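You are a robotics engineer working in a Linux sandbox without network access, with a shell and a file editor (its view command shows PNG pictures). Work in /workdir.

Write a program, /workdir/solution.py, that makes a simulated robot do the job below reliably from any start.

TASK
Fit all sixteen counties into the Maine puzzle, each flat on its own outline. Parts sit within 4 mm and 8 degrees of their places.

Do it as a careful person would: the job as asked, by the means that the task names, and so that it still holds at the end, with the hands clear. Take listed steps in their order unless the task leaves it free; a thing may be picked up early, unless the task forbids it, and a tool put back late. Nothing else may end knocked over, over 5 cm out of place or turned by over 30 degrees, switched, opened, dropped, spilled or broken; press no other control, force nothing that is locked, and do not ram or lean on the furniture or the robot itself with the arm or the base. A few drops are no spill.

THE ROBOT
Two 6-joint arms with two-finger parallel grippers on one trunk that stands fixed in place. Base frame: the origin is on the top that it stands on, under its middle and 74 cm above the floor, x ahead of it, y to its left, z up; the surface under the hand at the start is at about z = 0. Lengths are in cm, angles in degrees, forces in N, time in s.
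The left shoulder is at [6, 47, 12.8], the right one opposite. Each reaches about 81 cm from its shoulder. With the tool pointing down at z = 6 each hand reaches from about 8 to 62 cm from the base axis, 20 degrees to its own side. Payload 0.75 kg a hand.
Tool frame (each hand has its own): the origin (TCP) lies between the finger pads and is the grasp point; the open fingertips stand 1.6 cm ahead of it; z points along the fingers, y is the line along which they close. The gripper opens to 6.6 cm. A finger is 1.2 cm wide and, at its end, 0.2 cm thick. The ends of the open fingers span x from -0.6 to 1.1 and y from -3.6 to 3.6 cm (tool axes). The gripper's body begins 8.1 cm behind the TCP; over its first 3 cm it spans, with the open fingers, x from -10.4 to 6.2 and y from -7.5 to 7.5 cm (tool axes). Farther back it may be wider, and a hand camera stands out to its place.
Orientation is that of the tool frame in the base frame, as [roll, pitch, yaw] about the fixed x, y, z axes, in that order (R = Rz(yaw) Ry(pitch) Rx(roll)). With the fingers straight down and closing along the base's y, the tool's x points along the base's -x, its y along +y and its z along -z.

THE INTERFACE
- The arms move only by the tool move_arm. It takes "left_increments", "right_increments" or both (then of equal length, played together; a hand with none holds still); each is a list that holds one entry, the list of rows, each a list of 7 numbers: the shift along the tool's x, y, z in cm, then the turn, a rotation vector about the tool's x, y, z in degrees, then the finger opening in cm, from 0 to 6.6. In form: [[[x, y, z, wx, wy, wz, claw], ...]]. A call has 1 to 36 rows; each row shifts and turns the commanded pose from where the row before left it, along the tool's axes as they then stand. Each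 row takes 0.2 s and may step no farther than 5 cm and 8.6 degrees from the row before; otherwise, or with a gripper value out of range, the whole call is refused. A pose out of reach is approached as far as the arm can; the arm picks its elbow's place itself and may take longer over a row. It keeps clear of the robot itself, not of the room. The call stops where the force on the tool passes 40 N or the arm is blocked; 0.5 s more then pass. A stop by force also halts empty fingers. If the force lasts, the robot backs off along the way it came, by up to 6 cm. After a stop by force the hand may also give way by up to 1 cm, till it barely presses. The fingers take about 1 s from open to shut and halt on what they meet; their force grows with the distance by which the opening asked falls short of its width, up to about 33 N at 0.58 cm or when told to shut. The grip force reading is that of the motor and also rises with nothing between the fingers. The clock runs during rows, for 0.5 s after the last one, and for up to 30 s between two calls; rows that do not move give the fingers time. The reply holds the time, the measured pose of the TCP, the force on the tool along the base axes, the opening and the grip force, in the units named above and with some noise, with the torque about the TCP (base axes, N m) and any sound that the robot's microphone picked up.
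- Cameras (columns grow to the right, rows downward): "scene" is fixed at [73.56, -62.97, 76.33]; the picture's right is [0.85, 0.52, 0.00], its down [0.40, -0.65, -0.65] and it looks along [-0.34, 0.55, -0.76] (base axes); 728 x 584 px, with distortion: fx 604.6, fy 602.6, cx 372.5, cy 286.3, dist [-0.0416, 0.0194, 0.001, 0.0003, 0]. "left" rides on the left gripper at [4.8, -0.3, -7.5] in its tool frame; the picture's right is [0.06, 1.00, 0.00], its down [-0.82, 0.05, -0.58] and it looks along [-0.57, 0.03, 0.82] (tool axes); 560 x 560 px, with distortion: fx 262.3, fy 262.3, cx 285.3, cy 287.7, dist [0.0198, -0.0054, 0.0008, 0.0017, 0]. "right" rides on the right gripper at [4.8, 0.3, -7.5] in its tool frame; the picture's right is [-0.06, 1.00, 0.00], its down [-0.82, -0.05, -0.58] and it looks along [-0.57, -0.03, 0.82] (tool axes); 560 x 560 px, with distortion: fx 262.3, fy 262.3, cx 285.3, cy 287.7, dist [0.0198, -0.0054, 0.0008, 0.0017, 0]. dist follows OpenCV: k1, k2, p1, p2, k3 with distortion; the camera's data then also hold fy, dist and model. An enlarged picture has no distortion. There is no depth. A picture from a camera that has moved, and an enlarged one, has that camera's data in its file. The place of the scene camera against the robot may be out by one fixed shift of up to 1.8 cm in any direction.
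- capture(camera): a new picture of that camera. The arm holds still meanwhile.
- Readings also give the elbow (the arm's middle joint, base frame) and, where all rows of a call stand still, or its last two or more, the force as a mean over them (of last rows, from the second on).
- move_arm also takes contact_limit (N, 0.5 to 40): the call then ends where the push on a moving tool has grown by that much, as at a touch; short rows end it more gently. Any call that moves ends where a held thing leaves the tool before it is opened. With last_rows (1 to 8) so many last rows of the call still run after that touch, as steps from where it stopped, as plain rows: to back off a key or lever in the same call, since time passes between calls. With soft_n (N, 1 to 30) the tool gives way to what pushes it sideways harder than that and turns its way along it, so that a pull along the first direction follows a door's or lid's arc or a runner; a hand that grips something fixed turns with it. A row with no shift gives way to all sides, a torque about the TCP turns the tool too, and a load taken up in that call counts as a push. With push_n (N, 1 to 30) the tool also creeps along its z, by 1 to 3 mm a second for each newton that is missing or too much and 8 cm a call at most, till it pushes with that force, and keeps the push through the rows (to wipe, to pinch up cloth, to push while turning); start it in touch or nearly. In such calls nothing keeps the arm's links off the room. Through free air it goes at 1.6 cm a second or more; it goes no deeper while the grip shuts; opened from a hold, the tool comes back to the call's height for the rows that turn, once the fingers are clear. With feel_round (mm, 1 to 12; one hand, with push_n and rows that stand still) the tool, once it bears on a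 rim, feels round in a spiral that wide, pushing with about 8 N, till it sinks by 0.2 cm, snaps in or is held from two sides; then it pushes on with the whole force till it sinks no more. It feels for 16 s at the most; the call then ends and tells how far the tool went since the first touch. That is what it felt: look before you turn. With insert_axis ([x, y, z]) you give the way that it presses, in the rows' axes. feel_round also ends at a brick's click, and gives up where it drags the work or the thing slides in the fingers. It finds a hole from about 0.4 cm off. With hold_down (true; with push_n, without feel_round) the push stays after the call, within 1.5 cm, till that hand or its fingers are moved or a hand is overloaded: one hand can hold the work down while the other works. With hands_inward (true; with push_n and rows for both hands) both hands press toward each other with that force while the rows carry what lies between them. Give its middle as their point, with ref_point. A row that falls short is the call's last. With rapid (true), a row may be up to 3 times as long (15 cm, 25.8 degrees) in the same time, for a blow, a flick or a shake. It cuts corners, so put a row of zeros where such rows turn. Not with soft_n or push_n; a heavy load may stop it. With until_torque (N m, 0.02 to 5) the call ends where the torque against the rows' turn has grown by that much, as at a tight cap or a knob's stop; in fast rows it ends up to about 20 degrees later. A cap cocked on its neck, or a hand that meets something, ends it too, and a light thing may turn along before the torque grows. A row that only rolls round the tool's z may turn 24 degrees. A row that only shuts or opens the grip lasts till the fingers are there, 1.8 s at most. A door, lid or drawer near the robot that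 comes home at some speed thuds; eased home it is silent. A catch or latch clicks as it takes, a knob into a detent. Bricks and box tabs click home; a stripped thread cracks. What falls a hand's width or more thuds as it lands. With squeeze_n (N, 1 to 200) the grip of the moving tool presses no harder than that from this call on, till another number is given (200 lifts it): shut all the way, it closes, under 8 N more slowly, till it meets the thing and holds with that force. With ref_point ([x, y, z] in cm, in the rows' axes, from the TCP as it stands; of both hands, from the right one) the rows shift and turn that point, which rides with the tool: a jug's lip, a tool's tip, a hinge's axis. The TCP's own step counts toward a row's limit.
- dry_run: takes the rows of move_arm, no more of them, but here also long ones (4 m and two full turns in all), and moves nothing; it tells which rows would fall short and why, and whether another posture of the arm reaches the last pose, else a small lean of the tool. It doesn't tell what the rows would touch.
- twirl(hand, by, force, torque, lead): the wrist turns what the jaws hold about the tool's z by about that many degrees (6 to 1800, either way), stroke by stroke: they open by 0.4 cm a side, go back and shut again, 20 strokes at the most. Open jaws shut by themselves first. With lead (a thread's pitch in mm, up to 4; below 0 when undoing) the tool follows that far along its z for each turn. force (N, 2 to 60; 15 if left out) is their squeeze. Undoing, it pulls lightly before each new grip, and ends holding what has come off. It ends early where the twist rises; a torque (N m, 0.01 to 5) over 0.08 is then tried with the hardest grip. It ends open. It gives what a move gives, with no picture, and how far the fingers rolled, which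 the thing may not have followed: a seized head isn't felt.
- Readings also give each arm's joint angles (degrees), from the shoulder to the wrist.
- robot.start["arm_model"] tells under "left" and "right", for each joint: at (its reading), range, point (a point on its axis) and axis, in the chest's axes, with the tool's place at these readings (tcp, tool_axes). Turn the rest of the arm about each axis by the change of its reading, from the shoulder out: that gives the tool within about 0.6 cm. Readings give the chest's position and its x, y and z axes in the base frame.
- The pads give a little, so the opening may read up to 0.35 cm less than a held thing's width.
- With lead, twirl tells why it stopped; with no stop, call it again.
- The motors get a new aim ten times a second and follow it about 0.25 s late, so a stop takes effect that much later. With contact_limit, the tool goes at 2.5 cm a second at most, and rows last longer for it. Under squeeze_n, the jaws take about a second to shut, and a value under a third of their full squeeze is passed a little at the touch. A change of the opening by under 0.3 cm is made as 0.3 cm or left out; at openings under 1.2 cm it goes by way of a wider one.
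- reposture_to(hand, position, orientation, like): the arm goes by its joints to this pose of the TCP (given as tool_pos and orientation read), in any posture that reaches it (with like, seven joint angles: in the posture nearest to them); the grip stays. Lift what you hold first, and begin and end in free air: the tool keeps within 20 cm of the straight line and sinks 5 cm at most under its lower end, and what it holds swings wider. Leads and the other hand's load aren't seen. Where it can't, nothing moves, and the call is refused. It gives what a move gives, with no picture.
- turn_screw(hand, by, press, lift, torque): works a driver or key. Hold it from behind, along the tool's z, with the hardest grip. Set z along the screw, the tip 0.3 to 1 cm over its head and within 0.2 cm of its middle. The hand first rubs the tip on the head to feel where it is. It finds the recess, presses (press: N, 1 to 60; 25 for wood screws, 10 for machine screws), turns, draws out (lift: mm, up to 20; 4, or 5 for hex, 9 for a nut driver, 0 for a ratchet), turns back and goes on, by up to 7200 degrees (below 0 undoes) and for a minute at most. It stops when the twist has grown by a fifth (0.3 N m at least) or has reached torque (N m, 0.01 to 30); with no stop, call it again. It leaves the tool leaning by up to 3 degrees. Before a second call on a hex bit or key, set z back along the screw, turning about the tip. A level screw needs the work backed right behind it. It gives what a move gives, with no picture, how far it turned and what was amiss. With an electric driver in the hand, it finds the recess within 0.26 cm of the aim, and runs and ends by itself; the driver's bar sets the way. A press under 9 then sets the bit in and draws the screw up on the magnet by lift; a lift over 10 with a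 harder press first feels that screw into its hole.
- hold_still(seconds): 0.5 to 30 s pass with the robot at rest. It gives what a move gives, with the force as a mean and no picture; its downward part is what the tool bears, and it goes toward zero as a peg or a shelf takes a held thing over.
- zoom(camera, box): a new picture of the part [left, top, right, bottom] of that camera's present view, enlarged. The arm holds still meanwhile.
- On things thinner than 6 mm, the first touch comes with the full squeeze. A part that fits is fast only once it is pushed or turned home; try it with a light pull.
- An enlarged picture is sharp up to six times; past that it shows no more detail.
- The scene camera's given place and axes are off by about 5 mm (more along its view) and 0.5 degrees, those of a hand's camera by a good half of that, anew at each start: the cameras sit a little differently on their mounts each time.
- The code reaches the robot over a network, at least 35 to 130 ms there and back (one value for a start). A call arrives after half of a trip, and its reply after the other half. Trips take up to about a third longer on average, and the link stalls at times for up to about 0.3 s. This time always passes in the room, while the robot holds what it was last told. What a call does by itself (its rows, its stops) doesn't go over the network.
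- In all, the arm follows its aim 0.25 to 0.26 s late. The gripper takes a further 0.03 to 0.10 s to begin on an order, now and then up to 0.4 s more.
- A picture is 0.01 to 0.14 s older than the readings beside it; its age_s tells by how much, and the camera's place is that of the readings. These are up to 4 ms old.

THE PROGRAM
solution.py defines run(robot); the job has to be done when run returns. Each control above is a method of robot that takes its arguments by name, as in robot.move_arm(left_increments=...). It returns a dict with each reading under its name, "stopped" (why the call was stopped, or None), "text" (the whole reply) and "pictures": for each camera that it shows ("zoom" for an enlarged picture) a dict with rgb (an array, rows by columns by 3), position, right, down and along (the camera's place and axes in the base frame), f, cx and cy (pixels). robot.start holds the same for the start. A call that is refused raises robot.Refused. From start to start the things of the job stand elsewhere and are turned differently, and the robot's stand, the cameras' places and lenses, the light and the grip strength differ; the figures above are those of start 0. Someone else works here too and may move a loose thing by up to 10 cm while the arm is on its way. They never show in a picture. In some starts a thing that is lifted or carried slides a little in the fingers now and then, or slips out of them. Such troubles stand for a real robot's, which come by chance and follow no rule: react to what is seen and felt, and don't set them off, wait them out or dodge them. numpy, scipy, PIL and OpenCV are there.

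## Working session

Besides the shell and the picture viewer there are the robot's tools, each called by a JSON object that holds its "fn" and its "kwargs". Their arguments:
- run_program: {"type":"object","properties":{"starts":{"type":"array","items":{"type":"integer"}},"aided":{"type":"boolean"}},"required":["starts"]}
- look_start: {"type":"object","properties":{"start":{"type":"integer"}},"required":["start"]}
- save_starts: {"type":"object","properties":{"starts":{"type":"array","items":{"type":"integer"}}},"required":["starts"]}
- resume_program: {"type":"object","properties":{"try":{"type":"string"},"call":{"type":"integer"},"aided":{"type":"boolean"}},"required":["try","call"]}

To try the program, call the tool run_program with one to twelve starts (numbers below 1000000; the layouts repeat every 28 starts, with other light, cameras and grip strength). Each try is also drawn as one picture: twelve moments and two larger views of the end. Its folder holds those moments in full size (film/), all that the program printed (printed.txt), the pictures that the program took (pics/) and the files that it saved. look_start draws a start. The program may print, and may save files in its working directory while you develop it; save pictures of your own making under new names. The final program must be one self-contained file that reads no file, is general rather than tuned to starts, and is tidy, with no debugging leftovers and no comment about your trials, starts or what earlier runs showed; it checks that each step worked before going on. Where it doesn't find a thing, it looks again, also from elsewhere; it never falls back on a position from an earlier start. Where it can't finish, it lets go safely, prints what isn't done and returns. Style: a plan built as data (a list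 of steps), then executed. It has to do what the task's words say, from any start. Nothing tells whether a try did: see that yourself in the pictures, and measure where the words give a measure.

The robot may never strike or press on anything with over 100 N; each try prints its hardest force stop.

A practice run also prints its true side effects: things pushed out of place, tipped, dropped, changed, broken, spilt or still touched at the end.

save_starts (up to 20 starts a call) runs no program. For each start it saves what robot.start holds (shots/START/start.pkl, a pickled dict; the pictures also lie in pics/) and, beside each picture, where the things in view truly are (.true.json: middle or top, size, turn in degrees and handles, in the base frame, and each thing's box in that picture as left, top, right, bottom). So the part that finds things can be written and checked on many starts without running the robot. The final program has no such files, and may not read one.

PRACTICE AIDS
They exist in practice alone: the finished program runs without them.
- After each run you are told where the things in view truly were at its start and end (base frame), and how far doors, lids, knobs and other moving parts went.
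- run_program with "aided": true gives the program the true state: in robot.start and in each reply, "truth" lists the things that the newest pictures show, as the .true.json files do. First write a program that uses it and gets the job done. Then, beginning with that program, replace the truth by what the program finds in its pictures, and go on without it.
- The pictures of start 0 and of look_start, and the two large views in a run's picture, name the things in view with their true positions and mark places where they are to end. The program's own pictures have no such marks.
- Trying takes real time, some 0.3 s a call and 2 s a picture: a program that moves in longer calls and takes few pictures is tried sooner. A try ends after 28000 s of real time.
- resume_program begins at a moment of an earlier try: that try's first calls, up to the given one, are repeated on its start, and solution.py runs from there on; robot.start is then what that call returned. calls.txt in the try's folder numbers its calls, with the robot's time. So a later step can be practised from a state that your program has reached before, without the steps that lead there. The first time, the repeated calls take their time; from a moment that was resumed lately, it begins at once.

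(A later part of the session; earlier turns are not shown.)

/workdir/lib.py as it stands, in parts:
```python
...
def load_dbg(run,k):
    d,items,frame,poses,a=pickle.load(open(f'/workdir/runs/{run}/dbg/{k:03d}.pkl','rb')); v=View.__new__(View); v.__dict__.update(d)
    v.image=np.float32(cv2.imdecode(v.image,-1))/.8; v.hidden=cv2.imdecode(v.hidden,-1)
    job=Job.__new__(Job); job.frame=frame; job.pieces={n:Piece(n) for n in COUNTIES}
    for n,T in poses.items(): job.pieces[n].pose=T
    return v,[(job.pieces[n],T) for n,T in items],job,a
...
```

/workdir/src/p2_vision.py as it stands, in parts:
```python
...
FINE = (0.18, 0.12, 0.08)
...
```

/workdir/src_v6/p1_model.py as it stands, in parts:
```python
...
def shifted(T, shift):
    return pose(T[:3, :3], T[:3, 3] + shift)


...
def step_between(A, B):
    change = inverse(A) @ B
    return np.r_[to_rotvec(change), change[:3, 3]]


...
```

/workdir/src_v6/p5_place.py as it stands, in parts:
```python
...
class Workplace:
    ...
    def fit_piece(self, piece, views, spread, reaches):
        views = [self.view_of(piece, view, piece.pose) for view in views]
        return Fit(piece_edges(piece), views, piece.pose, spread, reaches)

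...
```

View /workdir/view/a.png

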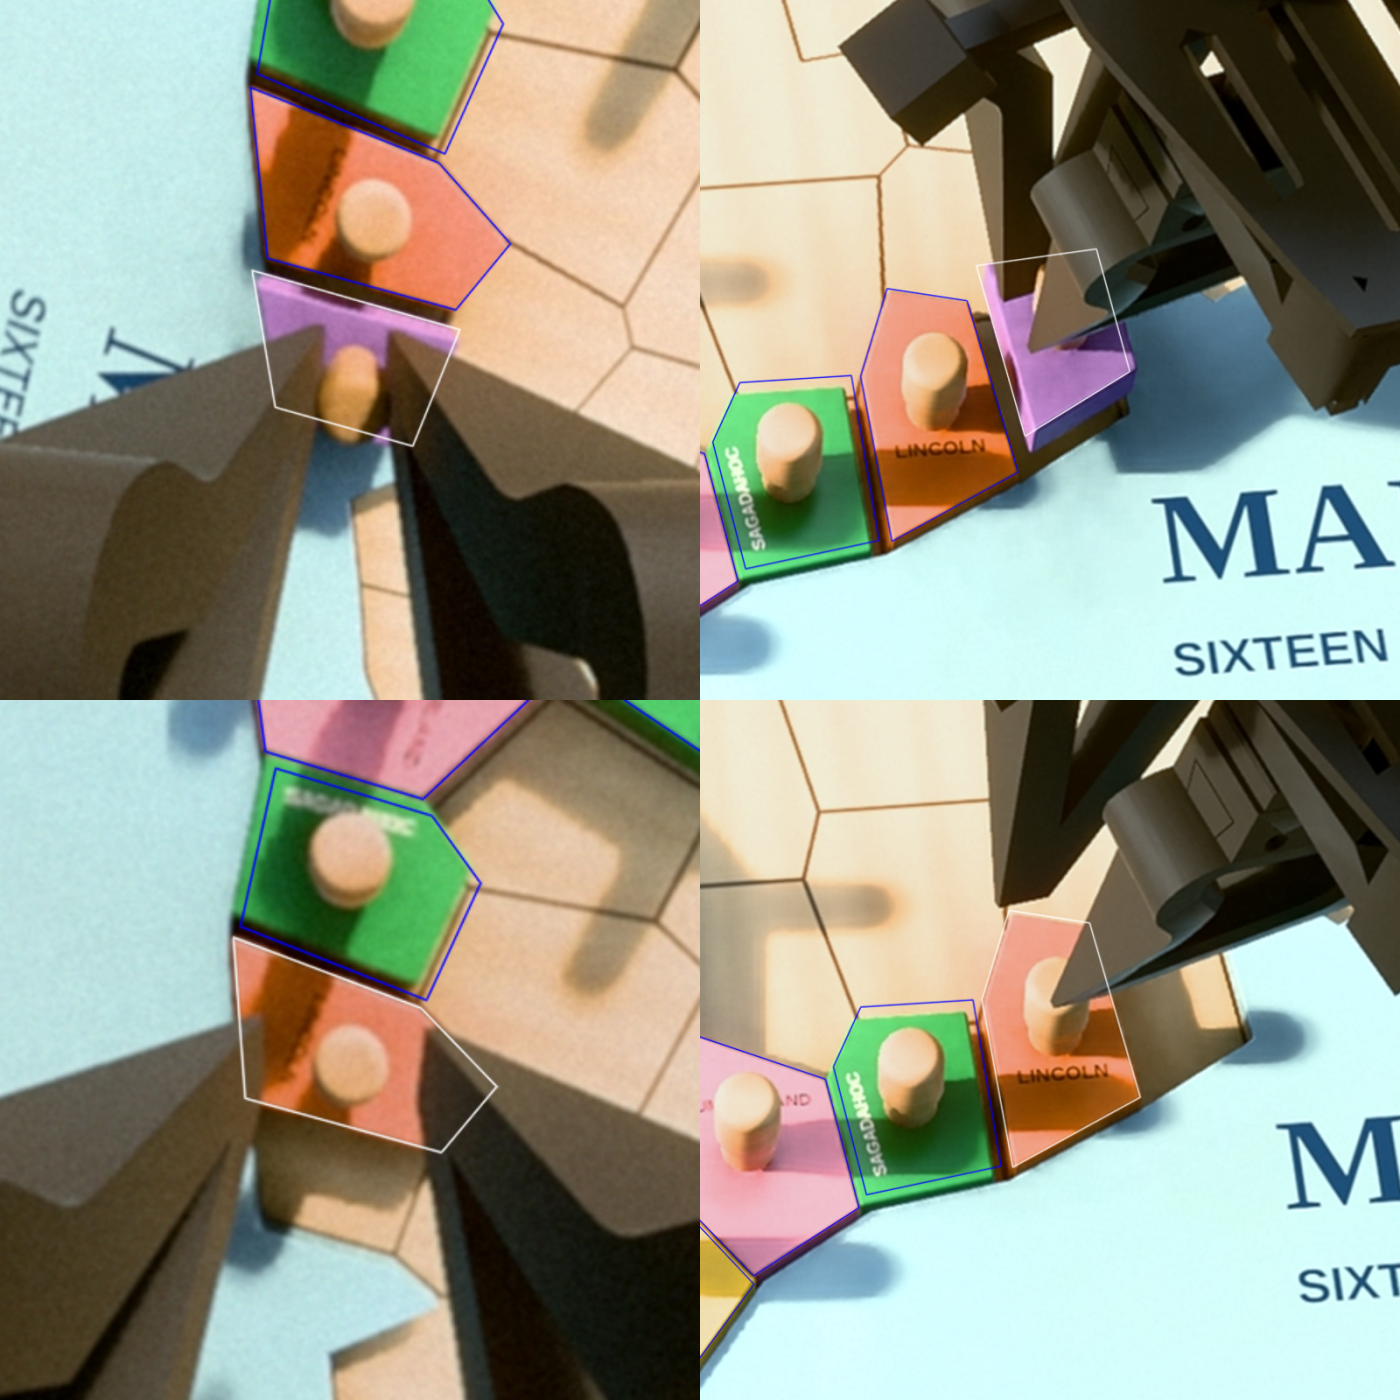

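```bash
cd /workdir && cat > t65.py <<'EOF'
from lib import *
import re,sys
tot=0
for d in sorted(glob.glob('runs/02[79]*')):
    if '1012' in d: continue
    L=open(d+'/log.txt').read().splitlines()
    for i,l in enumerate(L[:-1]):
        m=re.match(r'\[\d+\] piece 2 (\d+) ([\d.]+) .*change \[(.*)\] +<(\d+)>',l)
        if not m: continue
        tot+=1
        if float(m[2])>.85 or not re.match(r'\[\d+\]  <',L[i+1]): continue
        k=int(m[4]); v,items,job,a=load_dbg(d[5:],k); w=load_dbg(d[5:],k+1)[0]; p,T=items[0]; T0=p.pose
        for o in job.pieces.values(): o.found=o.pose is not None
        job.arms={}; S=(2,2,3,.2,.2,.2)
        f=job.fit_piece(p,[v,w],S,(.3,)+FINE); g=job.fit_piece(p,[v,w],S,(.9,.6,.3)+FINE); n=job.fit_piece(p,[v,w],S,FINE[1:]); hs=[]
        for s in ((.15,0,0),(-.15,0,0),(0,.15,0),(0,-.15,0)):
            p.pose=shifted(T0,s); hs.append(job.fit_piece(p,[v,w],S,FINE))
        h=max(hs,key=lambda f:f.count)
        print(d[-4:],k,p.name[:4],m[1],m[2],'now',f.count,round(f.share,2),'wide',g.count,'narrow',n.count,'multi',h.count,round(h.share,2),step_between(f.pose,h.pose).round(2))
print(tot)
EOF
python t65.py
```

```text
1010 50 Oxfo 240 0.84 now 239 0.84 wide 229 narrow 239 multi 238 0.84 [-0.07 -0.08  0.02 -0.   -0.   -0.01]
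1010 52 Oxfo 252 0.85 now 251 0.85 wide 251 narrow 250 multi 256 0.86 [ 0.09  0.1  -0.01  0.    0.01  0.01]
1010 111 Andr 65 0.68 now 72 0.75 wide 72 narrow 62 multi 74 0.77 [ 0.11  0.05  0.05 -0.    0.   -0.  ]
1010 136 Wash 151 0.76 now 156 0.78 wide 156 narrow 155 multi 166 0.82 [ 0.01  0.15  0.35 -0.05 -0.01 -0.01]
1010 140 Wash 164 0.82 now 165 0.82 wide 165 narrow 166 multi 166 0.83 [ 0.01 -0.02  0.    0.    0.    0.  ]
1010 142 Wash 163 0.81 now 163 0.81 wide 163 narrow 163 multi 172 0.84 [-0.48  1.11  0.9  -0.07 -0.   -0.04]
1010 144 Wash 225 0.85 now 224 0.84 wide 225 narrow 243 multi 260 0.98 [ 0.26 -0.33 -0.22 -0.01 -0.01  0.01]
1027 25 York 91 0.77 now 114 0.97 wide 114 narrow 104 multi 114 0.97 [-0.01  0.02  0.01 -0.    0.    0.  ]
1027 27 York 91 0.78 now 101 0.87 wide 83 narrow 100 multi 100 0.85 [-0.04  0.28 -0.08 -0.   -0.   -0.  ]
1027 29 York 100 0.85 now 107 0.91 wide 87 narrow 107 multi 110 0.94 [ 0.05 -0.18  0.03  0.    0.    0.  ]
1027 47 Cumb 55 0.75 now 70 0.96 wide 70 narrow 71 multi 72 0.99 [-0.16 -0.21 -0.12  0.   -0.01  0.01]
1027 110 Aroo 293 0.69 now 294 0.7 wide 303 narrow 326 multi 323 0.75 [ 1.1  -1.55  0.44 -0.03 -0.06 -0.02]
1027 126 Wash 167 0.71 now 191 0.82 wide 163 narrow 174 multi 199 0.85 [-0.25 -0.01 -0.06  0.    0.    0.01]
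1027 128 Wash 184 0.8 now 205 0.88 wide 201 narrow 203 multi 204 0.88 [-0.01  0.01 -0.01  0.   -0.   -0.  ]
1027 130 Wash 183 0.79 now 207 0.9 wide 195 narrow 196 multi 205 0.89 [-0.01  0.01 -0.    0.    0.   -0.  ]
1027 139 Hanc 125 0.83 now 120 0.8 wide 118 narrow 123 multi 131 0.87 [ 0.02 -0.04  0.13 -0.    0.   -0.  ]
1027 143 Hanc 106 0.7 now 107 0.71 wide 113 narrow 120 multi 119 0.79 [-0.38  0.98 -0.68  0.01 -0.08  0.02]
1027 145 Hanc 138 0.8 now 135 0.78 wide 152 narrow 137 multi 144 0.83 [-0.93 -0.26 -1.12 -0.01 -0.04  0.02]
1027 183 Wald 83 0.8 now 86 0.83 wide 88 narrow 88 multi 100 0.97 [0.96 1.09 0.14 0.   0.01 0.03]
1013 63 Saga 66 0.8 now 67 0.82 wide 67 narrow 67 multi 71 0.89 [ 0.21  0.1   0.04 -0.02  0.   -0.01]
1013 81 Linc 72 0.77 now 73 0.79 wide 73 narrow 73 multi 79 0.86 [ 0.06 -0.13 -0.04  0.    0.    0.  ]
1013 83 Linc 79 0.83 now 78 0.84 wide 78 narrow 79 multi 81 0.86 [-1.95 -0.28 -0.06  0.   -0.03 -0.06]
1013 90 Knox 39 0.85 now 40 0.87 wide 40 narrow 39 multi 39 0.85 [-0.11 -0.1   0.02 -0.   -0.   -0.  ]
1013 105 Andr 47 0.82 now 51 0.89 wide 49 narrow 50 multi 51 0.89 [-0.07 -0.09  0.01  0.   -0.   -0.  ]
1013 178 Wald 46 0.68 now 56 0.82 wide 55 narrow 55 multi 58 0.87 [-0.71 -0.01 -0.07  0.01 -0.01 -0.01]
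1015 44 York 91 0.84 now 105 0.98 wide 105 narrow 99 multi 106 1.0 [ 0.15 -0.14  0.01  0.    0.    0.  ]
1015 75 Saga 68 0.81 now 77 0.92 wide 77 narrow 78 multi 78 0.93 [ 0.02 -0.12 -0.02  0.    0.   -0.  ]
1015 90 Linc 63 0.83 now 69 0.91 wide 69 narrow 69 multi 70 0.91 [-0.05  0.24  0.15 -0.01  0.   -0.  ]
1015 92 Linc 61 0.8 now 66 0.86 wide 66 narrow 66 multi 69 0.84 [-0.64 -0.46 -0.64  0.03 -0.01 -0.01]
1015 94 Linc 63 0.83 now 67 0.85 wide 67 narrow 68 multi 68 0.87 [ 0.15  0.09  0.07 -0.    0.    0.  ]
1015 96 Linc 56 0.73 now 63 0.82 wide 63 narrow 61 multi 63 0.83 [ 0.15  0.12 -0.02  0.    0.    0.01]
1015 114 Andr 66 0.73 now 77 0.86 wide 77 narrow 77 multi 78 0.85 [-0.04  0.13  0.02 -0.   -0.    0.  ]
1015 145 Saga 55 0.65 now 57 0.67 wide 56 narrow 54 multi 60 0.71 [ 0.06  0.1   0.07 -0.02 -0.    0.01]
1015 152 Saga 48 0.68 now 42 0.59 wide 50 narrow 32 multi 45 0.62 [ 2.35 -1.63  0.81  0.18 -0.04 -0.38]
1015 156 Saga 79 0.81 now 79 0.81 wide 82 narrow 41 multi 83 0.85 [-0.24  0.75  0.4  -0.01  0.   -0.01]
1015 187 Hanc 100 0.74 now 100 0.74 wide 100 narrow 100 multi 101 0.74 [-0.03  0.08  0.01 -0.   -0.   -0.  ]
1015 196 Peno 206 0.8 now 213 0.82 wide 211 narrow 206 multi 220 0.91 [ 1.88  0.95 -0.5   0.02  0.01  0.14]
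1015 198 Peno 215 0.85 now 214 0.85 wide 214 narrow 214 multi 217 0.93 [ 1.35  0.66 -0.59  0.03  0.01  0.11]
1015 202 Peno 206 0.82 now 208 0.83 wide 208 narrow 201 multi 218 0.87 [ 1.15  0.32 -0.59  0.03  0.    0.08]
1016 81 Knox 36 0.62 now 36 0.62 wide 43 narrow 28 multi 41 0.76 [-1.02 -0.02  0.8   0.13  0.08 -0.03]
1016 94 Andr 62 0.7 now 66 0.74 wide 63 narrow 64 multi 64 0.72 [ 0.   -0.01 -0.05 -0.    0.   -0.01]
1016 96 Andr 58 0.82 now 60 0.85 wide 61 narrow 61 multi 64 0.9 [ 0.28  0.01  0.15 -0.    0.    0.01]
1016 100 Andr 57 0.78 now 58 0.79 wide 51 narrow 58 multi 61 0.85 [ 0.09 -0.34 -0.06 -0.    0.    0.01]
1016 103 Andr 94 0.85 now 68 0.62 wide 96 narrow 38 multi 91 0.84 [-1.29 -3.72  0.51  0.11 -0.16  0.02]
1016 132 Hanc 111 0.83 now 111 0.83 wide 111 narrow 111 multi 115 0.87 [ 0.13  0.12  0.06 -0.01  0.    0.  ]
1016 134 Hanc 150 0.84 now 150 0.84 wide 146 narrow 154 multi 155 0.86 [-0.06  0.15  0.11  0.04 -0.09  0.14]
1016 169 Some 292 0.85 now 292 0.85 wide 292 narrow 293 multi 292 0.85 [-0.01  0.01  0.   -0.   -0.   -0.  ]
1017 37 Oxfo 193 0.82 now 217 0.92 wide 217 narrow 216 multi 217 0.92 [-0.   -0.01 -0.    0.    0.   -0.  ]
1017 76 Linc 76 0.76 now 86 0.84 wide 82 narrow 89 multi 87 0.85 [-0.12 -0.05 -0.02  0.   -0.   -0.  ]
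1017 123 Wash 172 0.71 now 197 0.81 wide 194 narrow 195 multi 197 0.8 [ 0.03  0.07  0.12 -0.01 -0.    0.01]
1017 125 Wash 191 0.77 now 209 0.84 wide 207 narrow 203 multi 216 0.87 [ 0.01  0.02  0.02 -0.   -0.    0.  ]
1017 127 Wash 208 0.85 now 224 0.92 wide 225 narrow 225 multi 225 0.92 [ 0.02  0.02  0.04 -0.   -0.    0.  ]
1017 129 Wash 255 0.85 now 257 0.86 wide 252 narrow 254 multi 264 0.88 [ 0.   -0.01  0.05 -0.03 -0.03  0.03]
1017 200 Fran 126 0.85 now 138 0.93 wide 138 narrow 138 multi 138 0.93 [ 0.   -0.01 -0.    0.    0.   -0.  ]
1018 23 York 149 0.8 now 144 0.78 wide 147 narrow 150 multi 176 0.94 [ 0.82 -0.73  0.67 -0.   -0.01  0.  ]
1018 30 York 78 0.76 now 79 0.77 wide 82 narrow 79 multi 81 0.79 [-0.04  0.04  0.02 -0.   -0.   -0.  ]
1018 34 York 127 0.84 now 127 0.84 wide 122 narrow 126 multi 127 0.84 [ 0.05  0.07  0.05 -0.    0.    0.  ]
1018 44 Oxfo 189 0.8 now 186 0.78 wide 187 narrow 144 multi 204 0.86 [ 0.4  -0.54 -0.05  0.01 -0.01  0.03]
1018 46 Oxfo 196 0.83 now 194 0.82 wide 192 narrow 194 multi 214 0.9 [-0.09  0.05  0.1   0.    0.02 -0.  ]
1018 50 Oxfo 252 0.85 now 249 0.84 wide 250 narrow 222 multi 261 0.88 [-0.41 -0.2   0.14 -0.02 -0.03 -0.03]
1018 59 Cumb 90 0.83 now 90 0.83 wide 90 narrow 90 multi 90 0.83 [ 0.   -0.02 -0.01  0.    0.    0.  ]
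1018 66 Saga 70 0.78 now 72 0.8 wide 72 narrow 71 multi 73 0.81 [-0.04  0.03  0.05 -0.   -0.   -0.  ]
1018 101 Andr 53 0.62 now 65 0.75 wide 64 narrow 58 multi 59 0.67 [ 0.25 -0.13  0.    0.04 -0.03  0.05]
1018 103 Andr 66 0.77 now 77 0.9 wide 77 narrow 71 multi 76 0.88 [-0.05  0.21 -0.04 -0.   -0.    0.  ]
1018 143 Peno 264 0.76 now 270 0.78 wide 270 narrow 250 multi 277 0.8 [-0.02 -0.03  0.01 -0.   -0.   -0.  ]
1018 145 Peno 252 0.75 now 253 0.76 wide 252 narrow 284 multi 285 0.85 [ 0.14 -0.2   0.03  0.04 -0.02  0.04]
1018 147 Peno 239 0.72 now 243 0.73 wide 241 narrow 290 multi 287 0.86 [ 0.44 -0.03 -0.44  0.01 -0.    0.02]
1018 151 Peno 305 0.79 now 304 0.79 wide 311 narrow 309 multi 313 0.81 [-0. -0. -0.  0.  0.  0.]
1018 193 Kenn 92 0.8 now 96 0.83 wide 94 narrow 106 multi 101 0.87 [-0.02  0.16  0.14 -0.    0.01 -0.  ]
1019 50 York 106 0.85 now 107 0.86 wide 107 narrow 111 multi 113 0.9 [-0.32  0.1   0.25 -0.01 -0.02 -0.  ]
1019 54 York 135 0.82 now 144 0.87 wide 139 narrow 149 multi 140 0.85 [-0.08  0.09  0.07  0.    0.   -0.  ]
1019 72 Cumb 54 0.73 now 62 0.84 wide 42 narrow 30 multi 62 0.84 [-0.11 -0.3  -0.12  0.01  0.   -0.01]
1019 89 Saga 92 0.84 now 94 0.85 wide 93 narrow 92 multi 96 0.86 [-0.02 -0.11 -0.06  0.    0.   -0.  ]
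1019 100 Linc 87 0.82 now 89 0.86 wide 88 narrow 85 multi 90 0.8 [-0.87  0.18  0.32 -0.02  0.01 -0.06]
1019 214 Kenn 87 0.84 now 87 0.84 wide 87 narrow 87 multi 91 0.88 [-0.36 -0.03  0.04 -0.   -0.01 -0.01]
1020 36 York 71 0.85 now 72 0.86 wide 70 narrow 72 multi 76 0.95 [-1.33  1.61  0.9   0.02 -0.01  0.15]
1020 40 York 69 0.8 now 69 0.8 wide 69 narrow 67 multi 70 0.8 [ 0.13  0.89  0.44 -0.03  0.01 -0.02]
1020 68 Cumb 64 0.69 now 65 0.71 wide 65 narrow 64 multi 83 0.91 [-1.95  1.17 -0.45  0.03 -0.04  0.09]
1020 70 Cumb 67 0.72 now 76 0.82 wide 76 narrow 74 multi 75 0.81 [-0.02  0.03  0.01 -0.   -0.   -0.  ]
1020 81 Saga 61 0.85 now 63 0.86 wide 63 narrow 58 multi 65 0.9 [ 0.09  0.33  0.04 -0.01  0.    0.  ]
1020 83 Saga 48 0.73 now 48 0.72 wide 50 narrow 67 multi 68 0.92 [ 0.34 -1.28  1.27  0.03 -0.2   0.05]
1020 85 Saga 38 0.68 now 38 0.68 wide 40 narrow 28 multi 71 0.96 [ 1.33 -0.27  1.38  0.02 -0.23 -0.04]
1020 87 Saga 68 0.62 now 67 0.63 wide 65 narrow 71 multi 83 0.73 [-1.55 -0.53  0.26  0.   -0.31  0.22]
1020 92 Linc 55 0.72 now 55 0.72 wide 59 narrow 76 multi 81 0.96 [ 2.26  0.65 -0.01  0.05 -0.04 -0.48]
1020 105 Knox 48 0.71 now 49 0.72 wide 49 narrow 49 multi 53 0.76 [ 0.34  0.13  0.05  0.01  0.08 -0.14]
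1020 107 Knox 41 0.8 now 41 0.8 wide 41 narrow 14 multi 42 0.82 [-0.03 -0.22 -0.05  0.01 -0.   -0.01]
1020 109 Knox 32 0.76 now 32 0.76 wide 32 narrow 32 multi 35 0.83 [ 0.14 -0.26  0.2   0.    0.   -0.01]
1020 111 Knox 31 0.79 now 31 0.79 wide 30 narrow 29 multi 32 0.78 [ 0.62 -0.55  0.44  0.03  0.   -0.12]
1020 115 Knox 28 0.78 now 29 0.81 wide 29 narrow 28 multi 31 0.82 [-0.05 -0.08 -0.17  0.01 -0.01 -0.03]
1020 117 Knox 25 0.69 now 27 0.75 wide 27 narrow 27 multi 30 0.75 [ 0.08  0.03  0.83  0.01 -0.12 -0.07]
1020 119 Knox 24 0.67 now 31 0.86 wide 26 narrow 25 multi 29 0.76 [ 0.02 -0.08 -0.25  0.01 -0.01  0.  ]
1020 121 Knox 33 0.85 now 33 0.85 wide 33 narrow 29 multi 33 0.85 [-0.04 -0.27 -0.04  0.   -0.    0.01]
1020 123 Knox 31 0.84 now 32 0.86 wide 32 narrow 32 multi 32 0.86 [ 0.17  0.01  0.05 -0.    0.01  0.  ]
1020 125 Knox 31 0.84 now 31 0.84 wide 31 narrow 30 multi 31 0.84 [-0.04 -0.22 -0.05  0.01 -0.   -0.01]
1020 127 Knox 30 0.81 now 31 0.84 wide 31 narrow 30 multi 32 0.89 [ 0.04  0.3   0.03 -0.01  0.    0.  ]
1020 135 Knox 41 0.85 now 40 0.83 wide 40 narrow 42 multi 41 0.85 [ 0.52 -0.52  0.29  0.01  0.   -0.04]
1020 146 Andr 53 0.83 now 53 0.82 wide 53 narrow 54 multi 64 1.02 [ 1.63  0.67  1.18 -0.04  0.    0.08]
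1020 159 Aroo 366 0.84 now 366 0.84 wide 366 narrow 368 multi 367 0.84 [-0.01  0.    0.02  0.   -0.    0.  ]
1020 174 Wash 146 0.78 now 148 0.79 wide 146 narrow 139 multi 149 0.8 [ 0.14  1.4   0.44 -0.02 -0.    0.05]
1020 179 Hanc 108 0.85 now 110 0.87 wide 112 narrow 107 multi 115 0.91 [-0.13  1.    0.49  0.    0.    0.03]
1020 208 Peno 157 0.64 now 186 0.75 wide 186 narrow 197 multi 200 0.82 [-0.01  0.25  0.11  0.    0.   -0.01]
1020 230 Pisc 203 0.85 now 204 0.85 wide 204 narrow 179 multi 202 0.85 [ 0.04 -0.57 -0.01  0.   -0.   -0.  ]
1020 232 Pisc 202 0.85 now 203 0.85 wide 202 narrow 191 multi 203 0.85 [ 0.01  0.02 -0.   -0.   -0.    0.  ]
1020 234 Pisc 197 0.82 now 196 0.82 wide 196 narrow 196 multi 195 0.82 [ 0.18 -0.4  -0.21  0.   -0.    0.01]
1020 243 Some 219 0.77 now 218 0.77 wide 219 narrow 217 multi 226 0.8 [-0.44  0.62 -0.07 -0.01  0.   -0.01]
1020 245 Some 228 0.81 now 227 0.81 wide 228 narrow 235 multi 236 0.84 [-0.27  0.66  0.49  0.01 -0.01 -0.01]
1020 247 Some 239 0.85 now 241 0.85 wide 241 narrow 247 multi 250 0.89 [-0.24  0.21 -0.04 -0.01  0.   -0.02]
1020 257 Peno 241 0.85 now 249 0.87 wide 248 narrow 246 multi 252 0.88 [-0.    0.01  0.02 -0.    0.   -0.  ]
1020 268 Wald 76 0.85 now 77 0.87 wide 77 narrow 71 multi 78 0.89 [-0.1  -0.06 -0.17 -0.   -0.    0.  ]
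1020 282 Fran 97 0.75 now 101 0.78 wide 103 narrow 101 multi 117 0.92 [-0.33  4.25 -1.13 -0.01  0.01  0.07]
1020 284 Fran 109 0.84 now 109 0.84 wide 109 narrow 110 multi 110 0.85 [ 0.03 -0.09  0.    0.    0.    0.  ]
1020 294 Linc 68 0.8 now 65 0.76 wide 39 narrow 63 multi 68 0.79 [ 0.15 -0.48 -0.4   0.02  0.    0.01]
1021 102 Andr 67 0.71 now 74 0.8 wide 73 narrow 77 multi 79 0.84 [ 0.61  0.82  0.6   0.01  0.01 -0.01]
1022 27 York 119 0.8 now 125 0.84 wide 125 narrow 125 multi 125 0.84 [-0.03  0.02 -0.02 -0.   -0.    0.  ]
1022 29 York 113 0.76 now 120 0.81 wide 127 narrow 127 multi 127 0.85 [-0.38  0.3  -0.14 -0.01 -0.01  0.  ]
1022 31 York 129 0.85 now 130 0.86 wide 129 narrow 130 multi 131 0.86 [-0.    0.03  0.01 -0.   -0.    0.  ]
1022 82 Linc 77 0.78 now 79 0.8 wide 79 narrow 85 multi 85 0.87 [ 0.55  0.52 -0.12 -0.    0.    0.01]
1022 86 Linc 74 0.85 now 77 0.89 wide 77 narrow 77 multi 77 0.89 [ 0.02  0.08  0.02 -0.    0.   -0.  ]
1022 135 Wash 184 0.77 now 206 0.86 wide 206 narrow 204 multi 206 0.86 [ 0.  0.  0. -0. -0.  0.]
1022 159 Peno 268 0.85 now 293 0.93 wide 293 narrow 293 multi 294 0.93 [-0. -0. -0. -0. -0. -0.]
1022 272 Linc 83 0.83 now 83 0.83 wide 83 narrow 79 multi 88 0.89 [-1.    0.8  -0.68 -0.03 -0.03  0.02]
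853
```

```bash
cd /workdir && python - <<'EOF'
import re,glob,numpy as np
np.set_printoptions(suppress=True,precision=2,linewidth=200)
A={'at grasp':[],'hover':[],'above':[]}
for d in sorted(glob.glob('runs/02[679]*')):
    if '1012' in d or '1021' in d: continue
    L=open(d+'/log.txt').read().splitlines()
    for i,l in enumerate(L):
        m=re.match(r'\[(\d+)\] (at grasp|hover) \[(.*)\]',l)
        if m:
            e=np.array(m[3].split(),float); A[m[2]].append(e)
            if np.abs(e[3:]).max()>.3: print(d[5:],l)
for k,v in A.items():
    if v: print(k,len(v),np.percentile(np.abs(v),[90,99,100],axis=0).tolist())
EOF
grep -n "\.look(" src/*.py | cut -c1-140; grep -n "SAFE_HEIGHT" src/*.py | cut -c1-140
```

```text
026_start1003 [720] at grasp [ 0.07 -0.16 0.5 -0.03 -0.03 0.44] 
029_start1013 [619] hover [-0.33 -0.32 0.09 0.18 0.09 -0.49] 
at grasp 300 [[0.33, 0.33, 0.34, 0.12, 0.1, 0.12100000000000022], [0.6304999999999995, 0.68, 0.5600999999999999, 0.15, 0.12, 0.16], [0.9, 0.83, 0.72, 0.15, 0.12, 0.44]]
hover 246 [[1.26, 1.16, 0.295, 0.07, 0.08, 0.13], [2.3320000000000007, 2.372500000000002, 0.7715000000000014, 0.1255000000000001, 0.14100000000000024, 0.16650000000000034], [3.33, 2.86, 1.06, 0.28, 0.16, 0.49]]
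src/p5_place.py:84:        view = camera.look(points)
src/p5_place.py:123:        view = self.look(self.scene, apply(self.frame, WHOLE_FRAME))
src/p5_place.py:126:            rough, _ = spot_frame(self.look(self.scene), self.frame[:2, 3] - 15, self.frame[:2, 3] + 15)
src/p5_place.py:127:            view = self.look(self.scene, apply(rough, WHOLE_FRAME))
src/p5_place.py:142:        view = self.view_of(piece, self.look(camera, piece.surroundings(2, level)), level)
src/p5_place.py:165:        view = self.look(camera)
src/p5_place.py:198:        view = self.look(arm.camera, piece.surroundings(1))
src/p5_place.py:207:        view = self.look(self.scene, piece.surroundings(4))
src/p5_place.py:220:        view = self.look(arm.camera)
src/p6_job.py:18:        view = self.look(self.scene)
src/p6_job.py:27:        view = self.look(self.scene, WHOLE_FRAME)
src/p6_job.py:29:        quarters = [self.look(self.scene, at_height(FRAME / 2 + corner / 2, FRAME_TOP)) for corner in FRAME]
src/p6_job.py:43:        return self.look(arm.camera)
src/p6_job.py:236:        seen = self.refit_flat(piece, [self.look(self.scene, piece.surroundings(1))])
src/p3_arm.py:15:SAFE_HEIGHT = FLOOR + KNOB_TOP + 1.0
src/p3_arm.py:295:    def clear(self, q, height=SAFE_HEIGHT):
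src/p3_arm.py:306:    def rise(self, height=SAFE_HEIGHT):
src/p3_arm.py:313:            self.rise(SAFE_HEIGHT + 1.5)
src/p3_arm.py:319:        self.drive(path[0 if self.lowest(self.joints) < SAFE_HEIGHT else 1:], 4.0)
```

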